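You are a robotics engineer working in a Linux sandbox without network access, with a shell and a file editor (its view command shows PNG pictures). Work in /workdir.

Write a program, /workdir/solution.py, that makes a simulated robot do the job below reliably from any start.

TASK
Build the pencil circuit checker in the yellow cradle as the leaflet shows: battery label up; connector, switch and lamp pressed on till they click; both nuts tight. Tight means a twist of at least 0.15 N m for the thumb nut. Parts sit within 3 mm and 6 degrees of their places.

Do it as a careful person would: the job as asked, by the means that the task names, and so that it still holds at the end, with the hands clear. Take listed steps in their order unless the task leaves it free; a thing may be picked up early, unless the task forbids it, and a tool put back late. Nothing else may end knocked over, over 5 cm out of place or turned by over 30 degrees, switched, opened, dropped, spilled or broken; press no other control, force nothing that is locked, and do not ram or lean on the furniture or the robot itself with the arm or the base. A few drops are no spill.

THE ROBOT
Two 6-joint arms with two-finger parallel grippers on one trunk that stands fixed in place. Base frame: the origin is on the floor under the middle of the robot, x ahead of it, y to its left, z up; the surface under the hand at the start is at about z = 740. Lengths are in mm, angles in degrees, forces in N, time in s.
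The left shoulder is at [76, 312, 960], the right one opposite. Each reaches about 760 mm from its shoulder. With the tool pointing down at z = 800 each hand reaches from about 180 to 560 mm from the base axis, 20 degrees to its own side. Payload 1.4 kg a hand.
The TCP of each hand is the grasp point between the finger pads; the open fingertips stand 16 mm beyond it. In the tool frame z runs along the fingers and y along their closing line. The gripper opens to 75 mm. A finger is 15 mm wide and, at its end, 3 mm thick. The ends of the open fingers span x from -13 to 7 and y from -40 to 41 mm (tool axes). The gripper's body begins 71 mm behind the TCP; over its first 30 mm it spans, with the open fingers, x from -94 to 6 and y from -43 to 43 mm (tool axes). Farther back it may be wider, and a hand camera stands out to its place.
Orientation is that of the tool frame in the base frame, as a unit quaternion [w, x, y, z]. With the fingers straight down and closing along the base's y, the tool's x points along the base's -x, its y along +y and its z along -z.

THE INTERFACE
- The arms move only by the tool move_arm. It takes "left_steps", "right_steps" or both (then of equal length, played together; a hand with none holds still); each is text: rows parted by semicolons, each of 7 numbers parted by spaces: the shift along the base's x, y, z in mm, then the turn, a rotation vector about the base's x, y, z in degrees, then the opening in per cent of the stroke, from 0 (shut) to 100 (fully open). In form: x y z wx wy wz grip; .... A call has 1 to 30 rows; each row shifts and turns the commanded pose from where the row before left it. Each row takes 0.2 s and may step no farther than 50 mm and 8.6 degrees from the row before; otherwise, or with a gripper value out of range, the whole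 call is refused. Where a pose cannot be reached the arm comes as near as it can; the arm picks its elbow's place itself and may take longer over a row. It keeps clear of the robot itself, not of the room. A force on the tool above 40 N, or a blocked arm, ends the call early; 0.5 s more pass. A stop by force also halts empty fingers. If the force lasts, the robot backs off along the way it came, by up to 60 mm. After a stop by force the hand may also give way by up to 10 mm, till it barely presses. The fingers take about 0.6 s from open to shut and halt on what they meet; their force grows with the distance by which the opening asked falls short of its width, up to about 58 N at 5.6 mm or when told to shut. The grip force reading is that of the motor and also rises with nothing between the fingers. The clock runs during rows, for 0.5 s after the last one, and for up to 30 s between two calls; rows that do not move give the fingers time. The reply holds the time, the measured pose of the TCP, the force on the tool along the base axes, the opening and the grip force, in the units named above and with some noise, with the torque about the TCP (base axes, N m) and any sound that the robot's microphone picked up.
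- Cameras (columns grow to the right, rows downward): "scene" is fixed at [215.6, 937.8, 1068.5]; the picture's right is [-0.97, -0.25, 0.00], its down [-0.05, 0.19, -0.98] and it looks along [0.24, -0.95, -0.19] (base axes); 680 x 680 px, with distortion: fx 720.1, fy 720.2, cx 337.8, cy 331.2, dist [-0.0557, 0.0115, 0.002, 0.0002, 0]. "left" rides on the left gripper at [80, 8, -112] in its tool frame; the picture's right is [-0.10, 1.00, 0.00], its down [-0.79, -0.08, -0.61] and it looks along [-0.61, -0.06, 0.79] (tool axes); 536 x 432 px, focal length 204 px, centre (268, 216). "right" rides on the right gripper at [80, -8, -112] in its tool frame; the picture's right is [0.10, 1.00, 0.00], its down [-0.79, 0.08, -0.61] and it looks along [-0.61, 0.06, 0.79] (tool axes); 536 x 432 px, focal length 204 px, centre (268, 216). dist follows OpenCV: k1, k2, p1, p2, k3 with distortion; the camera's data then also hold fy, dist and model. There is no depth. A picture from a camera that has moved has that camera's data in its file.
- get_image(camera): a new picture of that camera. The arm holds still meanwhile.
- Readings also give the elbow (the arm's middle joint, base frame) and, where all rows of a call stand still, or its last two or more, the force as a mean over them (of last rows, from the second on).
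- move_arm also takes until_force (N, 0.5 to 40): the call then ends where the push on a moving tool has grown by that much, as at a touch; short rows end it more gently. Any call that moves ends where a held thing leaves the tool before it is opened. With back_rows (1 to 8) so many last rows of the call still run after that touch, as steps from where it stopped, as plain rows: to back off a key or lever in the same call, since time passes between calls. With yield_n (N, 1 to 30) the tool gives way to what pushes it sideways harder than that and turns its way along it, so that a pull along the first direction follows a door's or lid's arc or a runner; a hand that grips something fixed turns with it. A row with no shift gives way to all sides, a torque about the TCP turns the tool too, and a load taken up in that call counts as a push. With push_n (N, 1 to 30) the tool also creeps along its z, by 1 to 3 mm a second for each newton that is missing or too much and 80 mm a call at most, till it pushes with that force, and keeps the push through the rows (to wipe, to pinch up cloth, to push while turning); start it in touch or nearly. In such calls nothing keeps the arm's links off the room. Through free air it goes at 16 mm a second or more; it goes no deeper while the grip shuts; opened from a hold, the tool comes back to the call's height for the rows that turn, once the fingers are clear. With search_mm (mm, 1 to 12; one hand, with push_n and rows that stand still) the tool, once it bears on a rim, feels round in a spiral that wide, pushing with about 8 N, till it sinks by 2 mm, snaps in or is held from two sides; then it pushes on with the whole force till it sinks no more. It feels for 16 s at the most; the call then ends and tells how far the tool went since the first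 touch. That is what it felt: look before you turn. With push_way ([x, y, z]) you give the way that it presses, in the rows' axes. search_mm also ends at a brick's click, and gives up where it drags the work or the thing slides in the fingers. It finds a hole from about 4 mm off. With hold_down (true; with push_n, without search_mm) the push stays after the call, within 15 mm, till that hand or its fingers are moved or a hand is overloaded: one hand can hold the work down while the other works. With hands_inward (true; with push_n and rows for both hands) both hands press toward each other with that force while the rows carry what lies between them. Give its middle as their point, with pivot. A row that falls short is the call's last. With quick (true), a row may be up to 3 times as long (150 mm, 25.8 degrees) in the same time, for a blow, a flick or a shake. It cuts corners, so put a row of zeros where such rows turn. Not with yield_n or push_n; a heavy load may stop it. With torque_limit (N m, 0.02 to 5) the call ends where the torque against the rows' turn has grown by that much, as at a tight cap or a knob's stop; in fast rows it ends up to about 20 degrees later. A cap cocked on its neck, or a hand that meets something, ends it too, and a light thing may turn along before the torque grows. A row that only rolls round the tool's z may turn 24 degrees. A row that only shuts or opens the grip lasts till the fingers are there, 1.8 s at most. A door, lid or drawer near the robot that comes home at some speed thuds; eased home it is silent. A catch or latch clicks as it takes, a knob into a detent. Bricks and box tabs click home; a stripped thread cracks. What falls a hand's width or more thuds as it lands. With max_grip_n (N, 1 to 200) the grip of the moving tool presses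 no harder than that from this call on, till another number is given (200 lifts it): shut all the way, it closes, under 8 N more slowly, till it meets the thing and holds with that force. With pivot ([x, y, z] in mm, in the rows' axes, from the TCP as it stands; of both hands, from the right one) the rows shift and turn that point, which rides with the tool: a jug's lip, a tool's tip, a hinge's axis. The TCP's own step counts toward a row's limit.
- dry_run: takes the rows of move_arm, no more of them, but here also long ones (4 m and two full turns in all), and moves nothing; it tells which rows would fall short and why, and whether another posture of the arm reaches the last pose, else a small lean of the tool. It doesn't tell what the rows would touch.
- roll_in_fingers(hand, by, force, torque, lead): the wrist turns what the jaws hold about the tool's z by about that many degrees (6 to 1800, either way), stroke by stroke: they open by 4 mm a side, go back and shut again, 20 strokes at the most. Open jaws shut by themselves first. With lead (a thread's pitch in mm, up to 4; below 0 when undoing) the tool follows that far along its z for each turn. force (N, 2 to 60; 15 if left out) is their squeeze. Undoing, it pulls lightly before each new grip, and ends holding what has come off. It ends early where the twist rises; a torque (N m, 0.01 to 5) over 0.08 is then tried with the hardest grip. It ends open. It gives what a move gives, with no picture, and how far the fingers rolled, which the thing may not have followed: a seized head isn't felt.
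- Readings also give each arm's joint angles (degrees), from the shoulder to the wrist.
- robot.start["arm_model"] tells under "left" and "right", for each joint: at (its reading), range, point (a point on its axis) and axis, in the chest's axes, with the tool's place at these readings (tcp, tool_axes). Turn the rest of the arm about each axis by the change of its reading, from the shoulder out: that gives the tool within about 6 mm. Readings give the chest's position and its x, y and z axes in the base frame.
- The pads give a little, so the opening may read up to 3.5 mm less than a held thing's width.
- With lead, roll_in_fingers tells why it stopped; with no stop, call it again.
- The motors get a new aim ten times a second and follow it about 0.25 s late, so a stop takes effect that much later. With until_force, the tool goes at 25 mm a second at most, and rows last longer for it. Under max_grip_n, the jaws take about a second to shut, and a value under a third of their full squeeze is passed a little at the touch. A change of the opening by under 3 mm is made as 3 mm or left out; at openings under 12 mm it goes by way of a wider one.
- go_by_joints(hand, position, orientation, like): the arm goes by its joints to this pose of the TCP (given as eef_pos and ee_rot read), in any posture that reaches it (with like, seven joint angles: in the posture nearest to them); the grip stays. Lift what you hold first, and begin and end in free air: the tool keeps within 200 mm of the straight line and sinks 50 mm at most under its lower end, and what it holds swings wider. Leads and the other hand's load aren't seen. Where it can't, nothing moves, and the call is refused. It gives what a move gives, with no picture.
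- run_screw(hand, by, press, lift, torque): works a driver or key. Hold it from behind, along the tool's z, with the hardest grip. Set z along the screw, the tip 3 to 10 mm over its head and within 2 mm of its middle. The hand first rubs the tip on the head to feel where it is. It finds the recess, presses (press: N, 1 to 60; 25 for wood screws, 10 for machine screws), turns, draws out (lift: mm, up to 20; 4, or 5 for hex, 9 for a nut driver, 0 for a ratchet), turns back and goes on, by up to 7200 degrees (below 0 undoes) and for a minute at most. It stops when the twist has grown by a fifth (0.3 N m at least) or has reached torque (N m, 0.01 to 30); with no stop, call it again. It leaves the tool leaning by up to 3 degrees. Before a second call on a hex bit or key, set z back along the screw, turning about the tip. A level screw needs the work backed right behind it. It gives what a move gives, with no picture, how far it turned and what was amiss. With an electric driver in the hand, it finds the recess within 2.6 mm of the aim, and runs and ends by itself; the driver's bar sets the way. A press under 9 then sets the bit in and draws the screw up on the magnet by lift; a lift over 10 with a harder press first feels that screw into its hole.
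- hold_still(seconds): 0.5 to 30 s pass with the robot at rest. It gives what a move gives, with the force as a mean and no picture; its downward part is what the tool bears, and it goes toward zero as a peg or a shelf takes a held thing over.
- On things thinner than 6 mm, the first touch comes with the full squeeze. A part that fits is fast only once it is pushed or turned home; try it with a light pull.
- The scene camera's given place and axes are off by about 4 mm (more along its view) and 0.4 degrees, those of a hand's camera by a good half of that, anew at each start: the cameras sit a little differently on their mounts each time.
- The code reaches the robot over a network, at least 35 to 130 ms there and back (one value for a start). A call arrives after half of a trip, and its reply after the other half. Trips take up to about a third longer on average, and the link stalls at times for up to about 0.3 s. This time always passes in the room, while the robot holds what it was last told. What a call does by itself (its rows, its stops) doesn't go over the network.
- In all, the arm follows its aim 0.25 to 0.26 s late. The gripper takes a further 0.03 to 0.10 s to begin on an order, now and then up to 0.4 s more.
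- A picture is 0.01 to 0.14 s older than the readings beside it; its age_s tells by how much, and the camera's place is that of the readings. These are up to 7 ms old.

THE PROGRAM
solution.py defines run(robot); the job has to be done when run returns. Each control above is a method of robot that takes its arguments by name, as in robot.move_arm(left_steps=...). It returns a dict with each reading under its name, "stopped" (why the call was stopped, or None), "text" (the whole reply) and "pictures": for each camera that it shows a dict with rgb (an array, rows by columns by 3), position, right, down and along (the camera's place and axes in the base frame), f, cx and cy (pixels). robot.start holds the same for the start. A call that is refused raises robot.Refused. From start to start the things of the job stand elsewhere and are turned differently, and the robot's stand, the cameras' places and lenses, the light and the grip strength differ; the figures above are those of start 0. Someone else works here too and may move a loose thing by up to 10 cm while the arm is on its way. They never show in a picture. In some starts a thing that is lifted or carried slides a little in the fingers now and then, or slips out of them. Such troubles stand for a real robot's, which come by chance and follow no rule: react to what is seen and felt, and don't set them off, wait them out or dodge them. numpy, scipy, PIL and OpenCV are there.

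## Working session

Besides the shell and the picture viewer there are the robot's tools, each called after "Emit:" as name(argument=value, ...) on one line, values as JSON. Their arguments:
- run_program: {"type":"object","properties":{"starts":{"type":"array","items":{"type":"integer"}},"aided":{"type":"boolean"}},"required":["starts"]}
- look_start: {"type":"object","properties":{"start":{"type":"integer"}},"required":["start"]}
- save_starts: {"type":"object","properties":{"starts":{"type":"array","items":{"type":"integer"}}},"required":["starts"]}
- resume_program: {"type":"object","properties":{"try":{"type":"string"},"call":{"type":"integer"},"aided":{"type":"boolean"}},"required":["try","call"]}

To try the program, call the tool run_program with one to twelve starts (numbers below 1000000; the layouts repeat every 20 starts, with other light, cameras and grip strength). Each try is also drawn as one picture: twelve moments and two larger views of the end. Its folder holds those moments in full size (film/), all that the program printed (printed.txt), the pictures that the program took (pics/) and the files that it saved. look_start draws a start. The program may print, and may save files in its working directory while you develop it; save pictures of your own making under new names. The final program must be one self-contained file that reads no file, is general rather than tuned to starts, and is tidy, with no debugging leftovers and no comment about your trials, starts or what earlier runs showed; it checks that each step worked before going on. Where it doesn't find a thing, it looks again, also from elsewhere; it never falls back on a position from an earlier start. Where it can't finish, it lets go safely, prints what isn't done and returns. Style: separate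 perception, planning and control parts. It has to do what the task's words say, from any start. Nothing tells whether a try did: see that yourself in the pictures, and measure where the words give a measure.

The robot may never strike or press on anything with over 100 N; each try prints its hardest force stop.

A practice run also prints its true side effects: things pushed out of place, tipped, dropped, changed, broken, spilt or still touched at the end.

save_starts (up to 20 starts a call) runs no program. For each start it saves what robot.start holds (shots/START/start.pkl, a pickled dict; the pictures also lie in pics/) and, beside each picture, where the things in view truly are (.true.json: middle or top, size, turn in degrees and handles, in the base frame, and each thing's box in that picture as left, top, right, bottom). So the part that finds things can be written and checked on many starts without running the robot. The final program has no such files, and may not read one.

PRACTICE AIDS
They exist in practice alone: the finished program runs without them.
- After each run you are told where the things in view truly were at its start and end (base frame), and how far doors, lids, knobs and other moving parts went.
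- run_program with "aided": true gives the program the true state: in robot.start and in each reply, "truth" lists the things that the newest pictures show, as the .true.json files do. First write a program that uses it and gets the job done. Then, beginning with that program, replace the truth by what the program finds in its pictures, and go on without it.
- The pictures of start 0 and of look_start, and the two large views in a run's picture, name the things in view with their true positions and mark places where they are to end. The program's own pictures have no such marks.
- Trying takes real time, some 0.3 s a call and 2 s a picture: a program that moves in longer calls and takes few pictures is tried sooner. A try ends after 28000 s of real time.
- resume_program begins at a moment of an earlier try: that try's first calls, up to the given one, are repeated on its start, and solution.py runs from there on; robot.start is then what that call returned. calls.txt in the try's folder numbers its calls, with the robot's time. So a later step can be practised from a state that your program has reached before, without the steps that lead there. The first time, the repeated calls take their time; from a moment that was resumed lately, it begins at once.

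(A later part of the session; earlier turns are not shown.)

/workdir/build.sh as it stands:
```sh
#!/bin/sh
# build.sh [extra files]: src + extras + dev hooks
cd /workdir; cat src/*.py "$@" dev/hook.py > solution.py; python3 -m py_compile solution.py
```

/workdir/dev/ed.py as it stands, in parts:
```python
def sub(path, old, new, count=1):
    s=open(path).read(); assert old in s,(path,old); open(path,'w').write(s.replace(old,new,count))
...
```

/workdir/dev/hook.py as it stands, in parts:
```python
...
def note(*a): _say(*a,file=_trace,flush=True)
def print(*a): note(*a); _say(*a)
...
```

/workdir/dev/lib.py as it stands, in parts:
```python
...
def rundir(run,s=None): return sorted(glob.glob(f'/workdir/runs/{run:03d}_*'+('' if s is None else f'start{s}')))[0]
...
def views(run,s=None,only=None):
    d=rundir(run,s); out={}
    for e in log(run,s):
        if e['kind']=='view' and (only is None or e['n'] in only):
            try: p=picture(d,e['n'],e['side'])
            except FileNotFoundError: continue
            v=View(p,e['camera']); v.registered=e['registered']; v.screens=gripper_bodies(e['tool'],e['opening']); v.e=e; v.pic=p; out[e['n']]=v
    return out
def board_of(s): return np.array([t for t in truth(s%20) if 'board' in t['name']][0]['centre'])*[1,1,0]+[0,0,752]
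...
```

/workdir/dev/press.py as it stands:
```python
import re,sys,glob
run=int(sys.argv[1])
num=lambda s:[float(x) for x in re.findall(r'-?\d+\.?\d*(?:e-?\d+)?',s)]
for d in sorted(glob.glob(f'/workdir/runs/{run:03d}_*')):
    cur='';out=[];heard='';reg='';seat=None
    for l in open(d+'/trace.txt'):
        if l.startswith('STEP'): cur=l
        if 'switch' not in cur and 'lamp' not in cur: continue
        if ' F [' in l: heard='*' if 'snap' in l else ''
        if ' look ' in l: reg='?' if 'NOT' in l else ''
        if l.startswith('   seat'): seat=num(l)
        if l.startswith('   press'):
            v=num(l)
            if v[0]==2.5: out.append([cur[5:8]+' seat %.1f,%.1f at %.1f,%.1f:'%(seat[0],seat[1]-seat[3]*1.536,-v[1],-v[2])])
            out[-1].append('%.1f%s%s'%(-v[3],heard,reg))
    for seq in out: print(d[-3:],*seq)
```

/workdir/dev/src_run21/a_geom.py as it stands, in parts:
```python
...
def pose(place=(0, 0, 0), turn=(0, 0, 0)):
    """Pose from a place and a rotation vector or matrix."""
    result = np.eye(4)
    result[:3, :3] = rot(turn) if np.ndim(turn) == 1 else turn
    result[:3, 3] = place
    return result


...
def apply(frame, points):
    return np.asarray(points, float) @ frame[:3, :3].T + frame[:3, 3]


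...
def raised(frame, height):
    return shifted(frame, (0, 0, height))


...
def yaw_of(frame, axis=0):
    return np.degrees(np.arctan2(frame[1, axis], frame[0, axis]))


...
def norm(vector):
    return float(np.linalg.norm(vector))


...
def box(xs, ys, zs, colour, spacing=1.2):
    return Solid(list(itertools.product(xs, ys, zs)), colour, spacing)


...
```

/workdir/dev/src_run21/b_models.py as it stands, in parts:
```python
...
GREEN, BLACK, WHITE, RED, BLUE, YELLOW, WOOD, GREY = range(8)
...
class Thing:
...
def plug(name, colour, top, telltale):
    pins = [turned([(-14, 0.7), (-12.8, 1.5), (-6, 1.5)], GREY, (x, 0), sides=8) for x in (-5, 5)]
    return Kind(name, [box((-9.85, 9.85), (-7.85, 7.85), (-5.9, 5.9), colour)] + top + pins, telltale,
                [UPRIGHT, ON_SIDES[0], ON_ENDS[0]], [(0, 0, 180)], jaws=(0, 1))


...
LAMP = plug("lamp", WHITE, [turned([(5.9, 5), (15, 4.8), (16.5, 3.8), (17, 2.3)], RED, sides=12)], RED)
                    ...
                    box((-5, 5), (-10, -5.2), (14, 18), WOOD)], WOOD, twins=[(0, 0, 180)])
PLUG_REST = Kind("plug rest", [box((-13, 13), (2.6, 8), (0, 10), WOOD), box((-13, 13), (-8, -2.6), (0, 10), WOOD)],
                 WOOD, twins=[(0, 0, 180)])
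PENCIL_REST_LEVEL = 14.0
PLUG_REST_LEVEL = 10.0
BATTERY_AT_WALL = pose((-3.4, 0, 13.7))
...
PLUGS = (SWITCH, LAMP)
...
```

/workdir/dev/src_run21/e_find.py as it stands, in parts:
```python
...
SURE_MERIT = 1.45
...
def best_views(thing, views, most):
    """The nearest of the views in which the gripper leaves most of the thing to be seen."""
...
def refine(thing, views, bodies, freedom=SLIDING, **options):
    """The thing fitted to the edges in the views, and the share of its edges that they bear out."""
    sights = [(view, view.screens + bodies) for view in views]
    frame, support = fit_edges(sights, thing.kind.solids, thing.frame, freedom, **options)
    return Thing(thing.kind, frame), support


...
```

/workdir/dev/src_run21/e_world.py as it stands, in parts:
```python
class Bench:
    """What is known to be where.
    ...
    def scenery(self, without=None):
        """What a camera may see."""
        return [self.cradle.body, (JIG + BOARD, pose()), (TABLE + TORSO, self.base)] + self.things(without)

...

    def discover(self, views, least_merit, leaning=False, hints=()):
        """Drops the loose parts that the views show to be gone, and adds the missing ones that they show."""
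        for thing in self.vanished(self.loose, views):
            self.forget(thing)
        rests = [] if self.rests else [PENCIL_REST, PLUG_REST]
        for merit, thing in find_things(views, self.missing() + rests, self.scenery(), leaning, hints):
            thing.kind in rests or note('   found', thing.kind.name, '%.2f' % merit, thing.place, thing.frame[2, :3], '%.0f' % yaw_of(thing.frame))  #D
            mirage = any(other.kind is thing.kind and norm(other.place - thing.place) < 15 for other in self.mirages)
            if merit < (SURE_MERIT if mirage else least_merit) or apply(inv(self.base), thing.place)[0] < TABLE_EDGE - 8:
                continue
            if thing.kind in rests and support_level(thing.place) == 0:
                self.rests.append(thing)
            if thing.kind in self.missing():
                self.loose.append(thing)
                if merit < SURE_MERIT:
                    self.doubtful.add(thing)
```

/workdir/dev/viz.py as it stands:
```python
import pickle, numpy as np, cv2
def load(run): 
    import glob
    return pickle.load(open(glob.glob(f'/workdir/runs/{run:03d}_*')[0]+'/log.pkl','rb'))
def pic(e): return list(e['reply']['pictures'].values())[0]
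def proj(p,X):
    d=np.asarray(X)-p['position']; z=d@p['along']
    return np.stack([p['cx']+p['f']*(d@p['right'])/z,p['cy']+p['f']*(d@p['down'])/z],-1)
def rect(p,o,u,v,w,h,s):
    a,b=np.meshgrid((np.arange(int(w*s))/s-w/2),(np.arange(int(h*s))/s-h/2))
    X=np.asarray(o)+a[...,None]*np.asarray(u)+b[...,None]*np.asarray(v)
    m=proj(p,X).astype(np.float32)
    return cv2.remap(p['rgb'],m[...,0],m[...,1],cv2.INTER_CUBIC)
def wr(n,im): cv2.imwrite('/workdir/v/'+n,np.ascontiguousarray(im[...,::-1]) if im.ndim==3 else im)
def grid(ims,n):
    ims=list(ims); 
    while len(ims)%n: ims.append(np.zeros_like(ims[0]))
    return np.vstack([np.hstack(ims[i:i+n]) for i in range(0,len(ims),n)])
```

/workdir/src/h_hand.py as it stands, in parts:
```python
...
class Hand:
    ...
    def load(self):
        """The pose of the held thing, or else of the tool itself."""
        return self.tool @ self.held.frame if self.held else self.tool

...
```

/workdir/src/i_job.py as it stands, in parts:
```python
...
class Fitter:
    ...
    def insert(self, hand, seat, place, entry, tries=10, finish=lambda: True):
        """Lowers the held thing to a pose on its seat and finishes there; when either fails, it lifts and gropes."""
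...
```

```bash
cd /workdir && python3 - <<'E'
import json,glob
for s in range(20):
    out={}
    for f in glob.glob(f'shots/{s}/pics/*.true.json'):
        d=json.load(open(f))
        things=d if isinstance(d,list) else d.get('things',d)
        for t in things:
            n=t.get('name')
            if 'plug-in' in n: out[n[8:]]=t['centre'][2]
    print(s,out,end='; ')
E
cat dev/lib.py | head -70; cat tr.sh
```

```text
0 {'switch': 765.0, 'lamp': 767.0}; 1 {'switch': 765.0, 'lamp': 767.0}; 2 {'switch': 765.0, 'lamp': 767.0}; 3 {'switch': 750.0, 'lamp': 767.0}; 4 {'switch': 765.0, 'lamp': 767.0}; 5 {'switch': 765.0, 'lamp': 767.0}; 6 {'switch': 765.0, 'lamp': 767.0}; 7 {'switch': 765.0, 'lamp': 767.0}; 8 {'switch': 765.0, 'lamp': 767.0}; 9 {'switch': 765.0, 'lamp': 767.0}; 10 {'switch': 765.0, 'lamp': 767.0}; 11 {'switch': 765.0, 'lamp': 767.0}; 12 {'switch': 765.0, 'lamp': 767.0}; 13 {'switch': 765.0, 'lamp': 767.0}; 14 {'switch': 765.0, 'lamp': 767.0}; 15 {'switch': 748.0, 'lamp': 767.0}; 16 {'switch': 765.0, 'lamp': 767.0}; 17 {'switch': 765.0, 'lamp': 756.0}; 18 {'switch': 765.0, 'lamp': 767.0}; 19 {'switch': 765.0, 'lamp': 767.0}; import glob,pickle,json,time,sys
sys.path.insert(0,'/workdir/dev')
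for _f in sorted(glob.glob('/workdir/src/*.py')): exec(compile(open(_f).read(),_f,'exec'))
from viz import wr,grid
np.set_printoptions(suppress=True,linewidth=200,precision=2)
def start(s): return pickle.load(open(f'/workdir/shots/{s}/start.pkl','rb'))
def truth(s):
    th={}
    for c in ('scene','left','right'):
        for t in json.load(open(f'/workdir/shots/{s}/pics/000_{c}.true.json'))['things']: th[(t['name'],tuple(t['centre']))]=t
    return list(th.values())
def overlay(v,bodies,size=500,pad=8,flip=True,screens=(),dots=True):
    pts=np.vstack([v.project(apply(fr,visible_edges(v,sol,fr,list(screens))[0])) for sol,fr in bodies])
    allp=np.vstack([v.project(apply(fr,s.corners)) for sol,fr in bodies for s in sol])
    c=(allp.min(0)+allp.max(0))/2; w=(allp.max(0)-allp.min(0)).max()+2*pad; s=size/w
    M=np.array([[s,0,size/2-s*c[0]],[0,s,size/2-s*c[1]]])
    im=np.clip(cv2.warpAffine(v.rgb,M,(size,size),flags=cv2.INTER_CUBIC),0,255).astype(np.uint8)
    if dots:
        for p in pts*s+M[:,2]: cv2.circle(im,(int(round(p[0])),int(round(p[1]))),1,(255,0,255),-1)
    return np.ascontiguousarray(im[::-1,::-1] if flip else im)
PAL=np.uint8([(30,120,80),(0,0,0),(255,255,255),(255,0,0),(0,0,255),(255,220,0),(200,150,110),(150,150,150)])
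def rundir(run,s=None): return sorted(glob.glob(f'/workdir/runs/{run:03d}_*'+('' if s is None else f'start{s}')))[0]
def log(run,s=None): return pickle.load(open(rundir(run,s)+'/log.pkl','rb'))
def picture(d,n,side):
    if n:
        calls=[int(l.split()[0]) for l in open(d+'/calls.txt') if 'get_image' in l]
        files=sorted(int(f.split('/')[-1].split('_')[0]) for f in glob.glob(d+'/pics/*.png'))
        n=files[calls.index(n)-len(calls)]
    p=json.load(open(f'{d}/pics/{n:03d}_{side}.json')); p['rgb']=cv2.imread(f'{d}/pics/{n:03d}_{side}.png')[...,::-1].copy(); return p
def views(run,s=None,only=None):
    d=rundir(run,s); out={}
    for e in log(run,s):
        if e['kind']=='view' and (only is None or e['n'] in only):
            try: p=picture(d,e['n'],e['side'])
            except FileNotFoundError: continue
            v=View(p,e['camera']); v.registered=e['registered']; v.screens=gripper_bodies(e['tool'],e['opening']); v.e=e; v.pic=p; out[e['n']]=v
    return out
def board_of(s): return np.array([t for t in truth(s%20) if 'board' in t['name']][0]['centre'])*[1,1,0]+[0,0,752]
def crop(v,c,r=22,size=160,img=None,interp=cv2.INTER_CUBIC):
    p=v.project(np.array(c,float)); w=2*r*v.focal/((c-v.eye)@v.camera[:3,2]); s=size/w
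    M=np.array([[s,0,size/2-s*p[0]],[0,s,size/2-s*p[1]]])
    return np.ascontiguousarray(np.clip(cv2.warpAffine(v.rgb if img is None else img,M,(size,size),flags=interp),0,255).astype(np.uint8)[::-1,::-1])
def label(im,t,c=(255,255,0)):
    im=np.ascontiguousarray(im); cv2.putText(im,str(t),(2,12),0,.42,c,1); return im
KINDS={'kit battery':(BATTERY,90,-1.4),'battery connector':(CONNECTOR,90,.7),'probe pencil':(PENCIL,0,0),'clamp bar':(BAR,0,0),'thumb nut':(NUT,0,0),'plug-in switch':(SWITCH,0,0),'plug-in lamp':(LAMP,0,0)}
def true_things(tr,b):
    out=[]
    for t in tr:
        if t['name'] in KINDS:
            k,dy,dx=KINDS[t['name']]
            if abs(t['tilt']-(90 if k in (BATTERY,CONNECTOR,PENCIL) else 0))>10: continue
            R=rot((0,0,t['yaw']+dy)); c=t['centre']-b+R[:,0]*dx
            out.append((k,k.resting(c,R,t['foot_top_z'][0]-752)))
    return out
SETS=[(7,3),(8,20),(8,29),(8,33),(8,35),(8,48)]
#!/bin/sh
# tr.sh run start from to : part of a trace
sed -n "/$3/,/$4/p" /workdir/runs/$(printf %03d $1)_start$2/trace.txt | sed 's/array//g; s/  */ /g; s/\[ /[/g; s/ \]/]/g; s/-0\.\([] ]\)/0\1/g; s/\([0-9]\)\.\([] ,]\)/\1\2/g; s/, / /g; s/\([-[ ]\)0\./\1./g' | cut -c1-${5:-220}
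```

```bash
cd /workdir && python3 dev/press.py 21; ls runs | grep 021; grep -h "found switch\|found lamp" runs/021_*/trace.txt | head -50
```

```text
163 swi seat 0.1,0.5 at 0.1,0.0: 4.8 4.8 4.8 4.8 4.7 4.7 4.7 4.7
163 swi seat 0.2,0.4 at -0.2,1.0: 3.5 2.9 1.7 1.1 -2.3* -2.3
163 lam seat 0.2,-0.3 at 0.1,-0.5: 4.7 1.6* 0.9
164 swi seat 0.4,0.6 at -0.2,-0.7: 6.4 6.4 6.4 6.3 6.3
164 swi seat 0.4,0.7 at -0.3,0.1: 6.6 6.0 6.0 6.0 6.0
164 swi seat 0.5,0.7 at 0.4,1.6: 7.2 7.2 7.2 7.2 7.2
164 swi seat 0.7,0.5 at -0.3,0.9: 7.1 7.1 7.1 7.1 7.1
164 swi seat 0.8,0.1 at -0.4,-0.6: 5.9 5.8 5.8 5.5 3.3 0.1* 0.1
164 lam seat 0.8,-0.5 at 0.3,-0.8: 6.4 2.0* 1.1
171 swi seat 0.5,0.5 at 0.1,-0.5: 4.4 3.9 3.8 0.6* 0.5
171 lam seat 0.5,0.2 at -0.6,-0.7: 6.8 6.7 6.7 6.4 6.3
171 lam seat 0.5,-0.0 at -0.6,-0.2: 6.7 6.6 6.6 6.5 6.4
171 lam seat 0.7,-0.6 at -0.5,-0.5: 6.2 6.2 6.1 4.4 0.9* 0.8
172 swi seat -0.1,0.6 at 0.2,-0.3: 4.5 3.8 3.6 0.4* 0.4
172 lam seat -0.1,0.2 at 0.5,0.7: 7.4 7.2 7.0 6.4 6.4
172 lam seat 0.1,0.4 at 0.2,0.7: 7.4 7.2 7.0 0.8* 0.7
175 swi seat 0.5,0.6 at -0.5,-0.5: 4.7 4.7 4.7 4.6 4.6 4.6 4.6 4.6
175 swi seat 0.6,0.4 at -0.1,0.4: 4.3 4.1 4.0 2.9 -2.4* -2.4
175 lam seat 0.7,-0.2 at -0.0,-0.5: 4.8 2.3* 1.1
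180 swi seat 0.7,0.7 at -0.3,0.5: 4.3 4.0 3.6 0.5* 0.5
180 lam seat 0.5,0.4 at 0.2,0.2: 6.6 6.6 6.5 6.4 6.4
180 lam seat 0.3,0.3 at 0.4,0.8: 7.4 7.4 7.2 7.1 6.9
180 lam seat 0.6,0.1 at 0.2,0.4: 6.9 6.8 6.2 6.2 6.1
180 lam seat 0.5,-0.0 at -1.8,-0.1: 7.7 7.6 7.6 7.6 7.6
180 lam seat 0.3,-0.1 at 0.0,-0.0: 6.1 6.1 6.0 5.8 3.6 0.5* 0.5
181 swi seat 0.4,0.5 at 0.1,-0.7: 4.7 4.6 4.5 4.5 4.5 4.5 4.5 4.5
181 swi seat 0.4,0.3 at 0.1,0.5: 3.0 2.5 1.6 1.0 -0.8 -2.6* -2.6
181 lam seat 0.5,-0.3 at 0.5,-1.0: 4.3 1.0* 0.8
186 swi seat 0.1,0.8 at 0.0,-0.6: 3.6 1.1* -0.1
186 lam seat -0.0,0.4 at -0.0,-0.7: 2.8 1.0* 0.9
188 swi seat 0.0,0.6 at -0.2,-0.6: 6.0 5.8 1.2 0.4 0.3 0.3 0.3 0.3
188 swi seat 0.1,0.7 at -0.8,-0.4: 5.1 5.0 5.0 5.0 4.9 4.9 4.8 4.8
188 swi seat 0.2,0.7 at -0.4,-0.4: 4.9 4.9 4.8 0.2 0.3 0.3 0.2 0.2
188 swi seat 0.4,0.7 at -0.3,-0.6: 0.6 0.6 0.5 0.5 0.4 0.4 0.4 0.3
188 swi seat 0.8,0.6 at -0.2,1.2: 4.2 4.2 4.1 3.9 3.9 3.8 3.8 3.8
188 swi seat 1.0,0.5 at -0.4,0.7: 4.2 4.1 4.0 4.0 4.0 3.9 3.9 3.9
188 swi seat 1.2,0.5 at -0.4,0.3: 4.1 4.0 4.0 4.0 4.0 3.9 3.9 3.9
188 swi seat 1.3,0.3 at -0.5,0.4: 4.0 4.0 4.0 4.0 4.0 3.9 3.9 3.9
189 swi seat 0.0,0.6 at 0.1,-0.5: 4.8 4.0 1.4* 0.3
189 lam seat -0.1,0.1 at 0.1,-0.2: 5.0 4.4 2.5 0.9* 0.8
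190 swi seat 0.0,0.7 at 0.1,0.6: 7.9 7.9 7.8 7.8 7.7
190 swi seat 0.4,0.5 at 1.2,0.3: 7.6 7.5 7.4 7.3 7.2
190 swi seat 0.3,0.5 at -0.5,-0.1: 7.8 7.8 7.8 7.7 7.7
190 swi seat 0.0,0.3 at -1.0,-0.6: 7.8 7.8 7.8 7.8 7.8
190 swi seat 0.2,0.4 at 1.0,0.5: 7.5 7.4 7.3 7.1 6.2
190 swi seat 0.3,0.3 at 0.4,-0.1: 6.8 6.7 6.4 6.3 6.3
190 swi seat -0.2,0.7 at 0.1,-0.1: 4.8 4.7 4.7 1.0 -2.3* -2.3
190 lam seat 0.0,0.7 at -0.3,0.3: 6.0 5.9 3.8 0.4* 0.4
194 swi seat 0.5,0.8 at 0.3,-0.5: 4.3 3.7 0.4* 0.3
194 lam seat 0.6,0.7 at 0.2,-0.6: 5.0 4.0 0.8* 0.8
021_start163
021_start164
021_start171
021_start172
021_start175
021_start180
021_start181
021_start186
021_start188
021_start189
021_start190
021_start194
   found lamp 1.55 [   3.95 -265.82   14.  ] [0. 0. 1.] 141
   found switch 1.34 [ 170.28 -257.83   -2.15] [-1.  0.  0.] -33
   found switch 1.37 [ 170.49 -258.18   -2.15] [-1.  0.  0.] -32
   found switch 0.49 [252.96  32.82   2.  ] [0. 0. 1.] 126
   found switch 1.43 [ -50.52 -170.28    9.85] [-1.  0.  0.] 89
   found switch 1.44 [ -50.67 -169.82    9.85] [-1.  0.  0.] 92
   found switch 0.81 [273.04  -2.87   2.  ] [0. 0. 1.] 74
   found switch 0.64 [-61.79 429.92   2.  ] [0. 0. 1.] -134
   found switch 1.57 [ -44.07 -253.66   14.  ] [0. 0. 1.] 90
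   found lamp 1.55 [-124.01 -220.76   14.  ] [0. 0. 1.] 76
   found switch 1.20 [ -29.34 -299.54   14.  ] [0. 0. 1.] 166
   found switch 1.29 [ -29.04 -299.99   14.  ] [0. 0. 1.] 167
   found switch 0.45 [279.09  -8.84  -2.15] [-1.  0.  0.] -140
   found lamp 1.73 [ 112.65 -292.56   14.  ] [0. 0. 1.] 75
   found switch 1.48 [  34.14 -258.73   14.  ] [0. 0. 1.] 69
   found lamp 1.36 [ 145.85 -242.82   14.  ] [0. 0. 1.] -149
   found switch 1.34 [ 102.82 -264.91   14.  ] [0. 0. 1.] 131
   found switch 1.43 [ 102.86 -264.95   14.  ] [0. 0. 1.] 131
   found switch 0.73 [273.33  33.55  -2.15] [-1.  0.  0.] 12
   found lamp 1.06 [ 145.78 -243.01   14.  ] [0. 0. 1.] -150
   found lamp 1.49 [-117.97 -313.4    14.  ] [0. 0. 1.] 30
   found switch 1.27 [   3.88 -356.59   -4.15] [0. 1. 0.] -20
   found switch 1.35 [   4.13 -356.7    -4.15] [0. 1. 0.] -21
   found switch 0.83 [293.9   57.08  -2.15] [-1.  0.  0.] 0
   found switch 1.48 [ -49.56 -110.18    7.85] [0. 1. 0.] 9
   found switch 1.52 [ -42.66 -249.11   14.  ] [0. 0. 1.] 90
   found switch 1.54 [ -36.45 -138.29    7.85] [0. 1. 0.] 86
   found switch 0.90 [-220.46  -80.78   -2.15] [-1.  0.  0.] 0
   found switch 1.58 [ -42.53 -248.72   14.  ] [0. 0. 1.] 89
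   found lamp 1.60 [  46.78 -324.41   14.  ] [0. 0. 1.] 152
   found switch 1.42 [ -83.95 -308.68   14.  ] [0. 0. 1.] 122
   found switch 1.48 [ -84.13 -308.8    14.  ] [0. 0. 1.] 122
   found lamp 1.56 [ -77.14 -312.46   14.  ] [0. 0. 1.] 167
   found switch 1.24 [ 100.85 -221.6    14.  ] [0. 0. 1.] 137
   found switch 1.30 [  85.76 -163.67    7.85] [0. 1. 0.] -64
   found switch 0.64 [266.95  14.84   2.  ] [0. 0. 1.] 107
   found switch 1.39 [  85.7  -163.52    7.85] [0. 1. 0.] -67
   found switch 0.66 [274.04   9.76   2.  ] [0. 0. 1.] 102
   found switch 0.35 [ 20.27 403.49  -2.15] [-1.  0.  0.] 153
   found switch 1.36 [ -43.85 -249.32   14.  ] [0. 0. 1.] 90
   found switch 1.40 [ -44.26 -249.32   14.  ] [0. 0. 1.] 90
   found switch 0.71 [297.15  22.06   2.  ] [0. 0. 1.] 86
   found switch 0.42 [-59.88 399.55   2.  ] [0. 0. 1.] 28
   found lamp 1.49 [  95.95 -248.7    14.  ] [0. 0. 1.] 138
   found switch 1.36 [  28.93 -324.49   14.  ] [0. 0. 1.] 93
   found switch 1.34 [  28.99 -324.91   14.  ] [0. 0. 1.] 92
   found switch 0.70 [277.05  35.19  -2.15] [-1.  0.  0.] -16
   found switch 1.47 [ -83.95 -290.7    14.  ] [0. 0. 1.] 80
   found lamp 1.42 [ 137.78 -263.81   14.  ] [0. 0. 1.] 121
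   found lamp 0.68 [171.61 438.57  -2.15] [-1.  0.  0.] 164
```

```bash
cd /workdir && cat dev/ed.py && cat > /tmp/e1.py <<'E'
import sys; sys.path.insert(0,'/workdir/dev')
from ed import *
sub(M,'''box((-13, 13), (2.6, 8), (0, 10), WOOD), box((-13, 13), (-8, -2.6), (0, 10), WOOD)''','''box((-13, 13), (2.6, 8), (0, 11), WOOD), box((-13, 13), (-8, -2.6), (0, 11), WOOD)''')
sub(M,'PLUG_REST_LEVEL = 10.0','PLUG_REST_LEVEL = 11.0')
sub(W,'''    def discover(self''','''    def hang_up(self, plug, views):
        """Measures a plug anew if it stands in a rest, where its pins do not reach the mat."""
        rests = [rest for rest in self.rests if rest.kind is PLUG_REST and norm((rest.place - plug.place)[:2]) < 9]
        if rests and plug.frame[2, 2] > 0.99:
            plug.frame = raised(plug.frame, PLUG_REST_LEVEL - apply(plug.frame, plug.kind.solids[0].corners)[:, 2].min())
            plug.frame = refine(plug, best_views(plug, views, 3), self.scenery(plug))[0].frame
            note('   hung up', plug.place)  #D

    def discover(self''')
sub(W,'''                self.loose.append(thing)
                if merit < SURE_MERIT:
                    self.doubtful.add(thing)''','''                self.loose.append(thing)
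                if thing.kind in PLUGS:
                    self.hang_up(thing, views)
                if merit < SURE_MERIT:
                    self.doubtful.add(thing)''')
E
python3 /tmp/e1.py; grep -n "found switch" -B3 -A3 runs/021_start175/trace.txt | cut -c1-160 | tail -20
```

```text
def sub(path, old, new, count=1):
    s=open(path).read(); assert old in s,(path,old); open(path,'w').write(s.replace(old,new,count))
def between(path, start, end, new):
    s=open(path).read(); i=s.index(start); j=s.index(end,i) if end else len(s); open(path,'w').write(s[:i]+new+s[j:])
G,M,V,D,F,W,A,P,H,J=('/workdir/src/'+n+'.py' for n in 'a_geom b_models c_view d_mat e_find e_world f_arm g_plan h_hand i_job'.split())
967-STEP switch
968-  plan switch True 10.6 ('right', 'open 29/16', array([-0. ,  0. , 14.2]), 'pick z,x', array([-0., -0., -1.]), array([ 0.01,  1.  , -0.  ]), 'put', array([-
969-  #600 t=904/1971 r 24 [-13.2  -3.8 -22.9   5.   12.9 -90.8] g29  F [-0.4, -0.4, -0.2] T [0.02, -0.05, 0.03] w 28.2 0.1 
--
994-  #617 t=931/2020 r 9 [ 18.9   5.3   3.9  -1.5  10.6 -30.6] g75  F [-1.4, -0.64, 0.12] T [-0.01, -0.01, -0.01] w 74.9 0.0 
995-  #618 look [-65.  -88.5  91. ] off [-0.3  1.2  0.1  0.1  0.1  0.3] 
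996-   weights lam 1.23/1657
997:   found switch 1.54 [ -36.45 -138.29    7.85] [0. 1. 0.] 86
998:   found switch 0.90 [-220.46  -80.78   -2.15] [-1.  0.  0.] 0
999-  plan switch True inf None
1000-  plan switch False 71.9 ('right', 'open 33/20', array([ 0.  , 11.73,  4.86]), 'pick z,x', array([-0.38,  0.03, -0.92]), array([-0.92,  0.06,  0.38]), 'put
1001-  #619 t=939/2033 r 13 [ 36.3 -48.  -31.3   6.3  32.2  10.7] g33  F [-0.6, 0.3, 1.4] T [0.0, 0.02, -0.01] w 32.8 0.1 
--
1051-  #645 t=975/2110 r 19 [14.8  6.5 39.  -0.5 35.4  0.2] g75  F [-1.16, 0.2, 0.14] T [-0.02, 0.0, -0.02] w 75.0 0.1 
1052-  #646 look [ -31.9 -242.8   90. ] off [ 0.2 -0.5  0.2  0.1 -0.1 -0. ] 
1053-   weights lam 1.15/2729
1054:   found switch 1.58 [ -42.53 -248.72   14.  ] [0. 0. 1.] 89
1055-STEP switch
1056-  plan switch True 10.6 ('right', 'open 29/16', array([-0. ,  0. , 14.2]), 'pick z,x', array([ 0.,  0., -1.]), array([-0.01, -1.  , -0.  ]), 'put', array([
1057-  #647 t=981/2119 r 22 [ -9.4  -4.9 -24.2  -4.4   8.   88.9] g29  F [0.3, -0.1, -0.2] T [0.03, 0.02, -0.04] w 28.3 0.0 
```

```bash
cd /workdir && cat src/c_view.py && cat dev/hook.py
```

```text
# ======================================================================================
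# Perception: pictures and model fitting
# ======================================================================================


class View:
    """A picture with the pose of its camera (x right, y down, z along the view)."""

    def __init__(self, picture, camera=None):
        self.rgb = np.asarray(picture["rgb"], np.float32)
        self.focal = picture["f"]
        self.centre = np.array([picture["cx"], picture["cy"]]) - 0.5
        axes = np.c_[picture["right"], picture["down"], picture["along"]]
        self.told = pose(picture["position"], Rotation.from_matrix(axes).as_matrix())
        self.camera = self.told if camera is None else camera
        self.registered = False
        self.screens = []

    @property
    def eye(self):
        return self.camera[:3, 3]

    def colours(self):
        return classify(balanced(self.rgb))

    def covered(self):
        """The pixels that the gripper hides."""
        mask = np.zeros(self.rgb.shape[:2], np.uint8)
        for solids, frame in self.screens:
            for solid in solids:
                cv2.fillConvexPoly(mask, cv2.convexHull(np.int32(self.project(apply(frame, solid.corners)))), 1)
        return cv2.dilate(mask, np.ones((7, 7))) > 0

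    def project(self, points):
        local = (points - self.eye) @ self.camera[:3, :3]
        return self.centre + self.focal * local[..., :2] / np.maximum(local[..., 2:], 1.0)

    def local_rays(self, pixels):
        return np.c_[(pixels - self.centre) / self.focal, np.ones(len(pixels))]

    def rays(self, pixels):
        return self.local_rays(pixels) @ self.camera[:3, :3].T

    def on_plane(self, pixels, height):
        rays = self.rays(pixels)
        return self.eye + rays * ((height - self.eye[2]) / np.minimum(rays[:, 2:], -1e-3))

    def inside(self, pixels, margin=3):
        size = np.array(self.rgb.shape[1::-1])
        return np.all((pixels >= margin) & (pixels < size - 1 - margin), axis=-1)


def solids_over(view, bodies, pixels):
    """Of bodies given as (solids, pose), the solids that may show at the pixels, with their bounds."""
    first, last = pixels.min(0, initial=10 ** 6), pixels.max(0, initial=-10 ** 6)
    for solids, frame in bodies:
        outlines = view.project(apply(frame, np.vstack([solid.corners for solid in solids])))
        starts = np.cumsum([0] + [len(solid.corners) for solid in solids[:-1]])
        lows, highs = np.minimum.reduceat(outlines, starts), np.maximum.reduceat(outlines, starts)
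        for index in np.flatnonzero(np.all((lows <= last) & (highs >= first), axis=1)):
            yield solids[index], frame, lows[index], highs[index]


def hidden(view, points, bodies, slack=0.4):
    """Which points lie behind one of the bodies."""
    result = np.zeros(len(points), bool)
    rays = points - view.eye
    limit = 1 - slack / np.linalg.norm(rays, axis=1)
    for solid, frame, _, _ in solids_over(view, bodies, view.project(points)):
        result |= solid.entry(apply(inv(frame), view.eye), np.float32(rays @ frame[:3, :3])) < limit
    return result


def paint(view, bodies, columns, rows):
    """The colours and depths that the bodies would show on a grid of pixels."""
    colours = np.full((len(rows), len(columns)), GREY)
    depths = np.full(colours.shape, np.inf, np.float32)
    pixels = np.dstack(np.meshgrid(columns, rows)).reshape(-1, 2)
    rays = np.float32(view.rays(pixels)).reshape(*colours.shape, 3)
    for solid, frame, low, high in solids_over(view, bodies, pixels):
        window = slice(*np.searchsorted(rows, (low[1], high[1]))), slice(*np.searchsorted(columns, (low[0], high[0])))
        entry = solid.entry(apply(inv(frame), view.eye), rays[window].reshape(-1, 3) @ np.float32(frame[:3, :3]))
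        entry = entry.reshape(depths[window].shape)
        colours[window][entry < depths[window]] = solid.colour
        depths[window] = np.minimum(depths[window], entry)
    return colours, depths


def visible_edges(view, solids, frame, screens, creases=True):
    """Points (model frame) on the edges that show, and their normals in the picture."""
    eye = apply(inv(frame), view.eye)
    seen = [solid.edges_seen(eye, creases) for solid in solids]
    points = np.vstack([solid.points[s] for solid, s in zip(solids, seen)])
    ways = np.vstack([solid.ways[s] for solid, s in zip(solids, seen)])
    keep = view.inside(view.project(apply(frame, points)))
    points, ways = points[keep], ways[keep]
    world = apply(frame, points)
    across = unit(np.cross(ways @ frame[:3, :3].T, world - view.eye))
    keep = ~hidden(view, world, [(solids, frame)])
    for side in (-1.2, 1.2):
        keep &= ~hidden(view, world + side * across, screens, slack=4.0)
    points, ways, world = points[keep], ways[keep], world[keep]
    along = unit(view.project(apply(frame, points + ways)) - view.project(world))
    return points, np.c_[-along[:, 1], along[:, 0]]


def nearest_edges(view, pixels, normals, reach):
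    """Offset along each normal to the likeliest colour step, and the strength of that step."""
    offsets = np.arange(-reach - 1, reach + 1.01, 0.5)
    profile = 0
    for slide in (-1, 0, 1):
        where = (pixels + slide * normals[:, ::-1] * (1, -1))[:, None] + offsets[:, None] * normals[:, None]
        profile = profile + cv2.remap(view.rgb, where.astype(np.float32), None, cv2.INTER_CUBIC,
                                      borderMode=cv2.BORDER_REPLICATE) / 3
    step = np.linalg.norm(profile[:, 2:] - profile[:, :-2], axis=2)
    before, here, after = step[:, :-2], step[:, 1:-1], step[:, 2:]
    offsets = offsets[2:-2]
    merit = np.sqrt(here) * ((here >= before) & (here > after)) * np.exp(-0.7 * (offsets / reach) ** 2)
    best = np.arange(len(pixels)), merit.argmax(1)
    curve = np.minimum(before[best] - 2 * here[best] + after[best], -1e-6)
    fine = np.clip(0.25 * (before[best] - after[best]) / curve, -0.25, 0.25)
    return offsets[best[1]] + fine, here[best] * (merit[best] > 0)


def edge_misses(view, points, normals, reach):
    """For model edge points: pixels moved per mm, pixels to the edge seen, and how far to trust that."""
    pixels = view.project(points)
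    misses, strength = nearest_edges(view, pixels, normals, reach)
    slopes = ((view.project(points[:, None] + 0.1 * np.eye(3)) - pixels[:, None]) * normals[:, None]).sum(2) / 0.1
    return slopes, misses, strength ** 2 / (strength ** 2 + 10 ** 2) / (1 + (misses / (0.4 * reach)) ** 2) ** 2


def fit_edges(sights, solids, frame, freedom, reaches=(4, 3, 2, 1.5, 1.5), expected=None):
    """Refines a pose on the edges in (view, screens) sights.

    freedom holds, as columns, the steps by which the pose may plausibly differ from the expected
    one.  Returns the pose and the share of its edges that the pictures bear out.
    """
    expected = frame if expected is None else expected
    support = 0.0
    for reach in reaches:
        normal = np.eye(freedom.shape[1])
        pull = np.linalg.pinv(freedom) @ step_between(frame, expected)
        trust = []
        for view, screens in sights:
            points, normals = visible_edges(view, solids, frame, screens)
            if len(points):
                arms = points @ frame[:3, :3].T
                slopes, misses, weights = edge_misses(view, arms + frame[:3, 3], normals, reach)
                slopes = np.c_[slopes, np.radians(np.cross(arms, slopes))] @ freedom
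                normal += slopes.T @ (slopes * weights[:, None])
                pull += slopes.T @ (weights * misses)
                trust.extend(weights)
        frame = moved(frame, freedom @ np.linalg.solve(normal, pull))
        support = np.sum(trust) / (len(trust) + 5)
    return frame, support


def balanced(rgb):
    """The picture without the colour cast and the exposure that the mat shows."""
    mat = rgb[::2, ::2][classify(rgb[::2, ::2]) == GREEN]
    if len(mat) < 500:
        return rgb
    gains = np.median(mat, 0) / MAT_COLOUR
    return rgb / np.float32(gains[1] * (gains / gains[1]) ** (0.6, 0, 0.8))



# ---------------- dev hooks
import pickle as _pk, time as _time, traceback as _tb
np.set_printoptions(suppress=True,linewidth=200,precision=2)
_say=print; _trace=open('trace.txt','w')
def note(*a): _say(*a,file=_trace,flush=True)
def print(*a): note(*a); _say(*a)
LOG=[]; _STD=('eef_pos','ee_rot','ft_force','ft_torque','gripper_width','grip_force','joint angles','elbow','mean force')
class _Robot:
    def __init__(s,r): s.r=r; s.start=r.start; s.Refused=r.Refused; s.n=0; s.t0=_time.time(); s.truth=r.start.get('truth')
    def __getattr__(s,name):
        def call(**kw):
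            rep=getattr(s.r,name)(**kw); s.n+=1
            if 'truth' in rep: s.truth=rep['truth']
            if name=='get_image' and (rep.get('heard') or 'snap' in rep['text']): note('  #%d PICTURE heard'%s.n,rep.get('heard'))
            if name!='get_image':
                if rep['t']>globals().get('TMAX',2100): raise RuntimeError('dev time guard')
                side='left' if 'left_steps' in kw or kw.get('hand')=='left' else 'right'
                rows=np.array([[float(x) for x in r.split()] for r in kw[side+'_steps'].split(';')]) if name=='move_arm' else np.zeros((1,7))
                extra={k:v for k,v in rep.items() if not k.endswith(_STD) and k not in ('text','t','pictures','truth','chest position','chest axes') and 'joints allow' not in k and v is not None}
                note('  #%d t=%.0f/%.0f'%(s.n,rep['t'],_time.time()-s.t0),side[0],name if name!='move_arm' else len(rows),rows[:,:6].sum(0).round(1),'g%.0f'%(rows[-1,6]*.75),{k:v for k,v in kw.items() if 'steps' not in k} or '','F',rep.get(side+'_mean force',rep[side+'_ft_force']),'T',rep[side+'_ft_torque'],'w',rep[side+'_gripper_width'],rep[side+'_grip_force'],extra or '')
                LOG.append(dict(kind='move',n=s.n,side=side,kw=kw,reply={k:v for k,v in rep.items() if k!='pictures'}))
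            return rep
        return call
_look=Hand.look
def _logged_look(self):
    before=self.tool; v=_look(self)
    LOG.append(dict(kind='view',n=self.robot.n,side=self.side,camera=v.camera,registered=v.registered,tool=self.tool,opening=self.opening,truth=self.robot.truth,angles=self.angles,held=self.held and (self.held.kind.name,self.held.frame)))
    e=step_between(before,self.tool)
    note('  #%d look'%self.robot.n,self.tool[:3,3].round(1),'off',e.round(1),'' if v.registered else 'NOT REGISTERED')
    return v
Hand.look=_logged_look
_run=run
def run(robot):
    try: _run(_Robot(robot))
    finally: _pk.dump(LOG,open('log.pkl','wb'))
```

```bash
cd /workdir && grep -c hang_up src/e_world.py && export OMP_NUM_THREADS=1 && python3 - <<'E'
exec(open('/workdir/dev/lib.py').read())
note=print
s=175
n1=int(open(rundir(21,s)+'/trace.txt').read().split('STEP battery')[1].split('#')[1].split()[0])
vs=list(views(21,s,only=range(n1)).values()); b=board_of(s); B=Bench(); B.base=pose(-b)
note=lambda *a:None
B.discover(vs,1.05)
print([(r.kind.name,r.place,yaw_of(r.frame)) for r in B.rests])
note=print
v=views(21,s,only=[646])[646]
B.fitted=[Thing(t.kind,pose((0,0,10))) for t in B.loose if t.kind not in PLUGS]
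B.loose=[t for t in B.loose if t.kind is LAMP]
B.discover([v],1.05)
print([(t['name'],t['centre']-b,t['yaw']) for t in v.e['truth'] if 'plug' in t['name'] or 'board' in t['name']])
E
```

```text
2
[('plug rest', array([ -45.45, -249.12,    0.  ]), np.float64(89.66354212652305)), ('plug rest', array([  54.7 , -249.11,    0.  ]), np.float64(89.74887512978977)), ('pencil rest', array([-54.81, 175.09,   0.  ]), np.float64(-179.22788887532343)), ('pencil rest', array([ 45.33, 175.1 ,  -0.  ]), np.float64(0.08838705550384647)), ('pencil rest', array([-54.75, 125.05,  -0.  ]), np.float64(-179.23295992676572)), ('pencil rest', array([ 45.3 , 124.98,   0.  ]), np.float64(-0.07154894017371768))]
   weights lam 1.15/2729
   found switch 1.58 [ -42.54 -248.74   14.  ] [0. 0. 1.] 89
   hung up [ -43.64 -248.82   16.9 ]
   found switch 1.13 [27.76 30.28  7.85] [0. 1. 0.] -2
[('plug-in switch', array([ -44., -249.,   16.]), 90.0), ('plug-in lamp', array([-118., -314.,   15.]), 30.0), ('green work board', array([0., 0., 3.]), -90.0)]
```

```bash
cd /workdir && ./build.sh && python3 -c "import ast;ast.parse(open('solution.py').read())" && rm -rf dev/src_run22 && cp -r src dev/src_run22
```

```text
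(no output)
```

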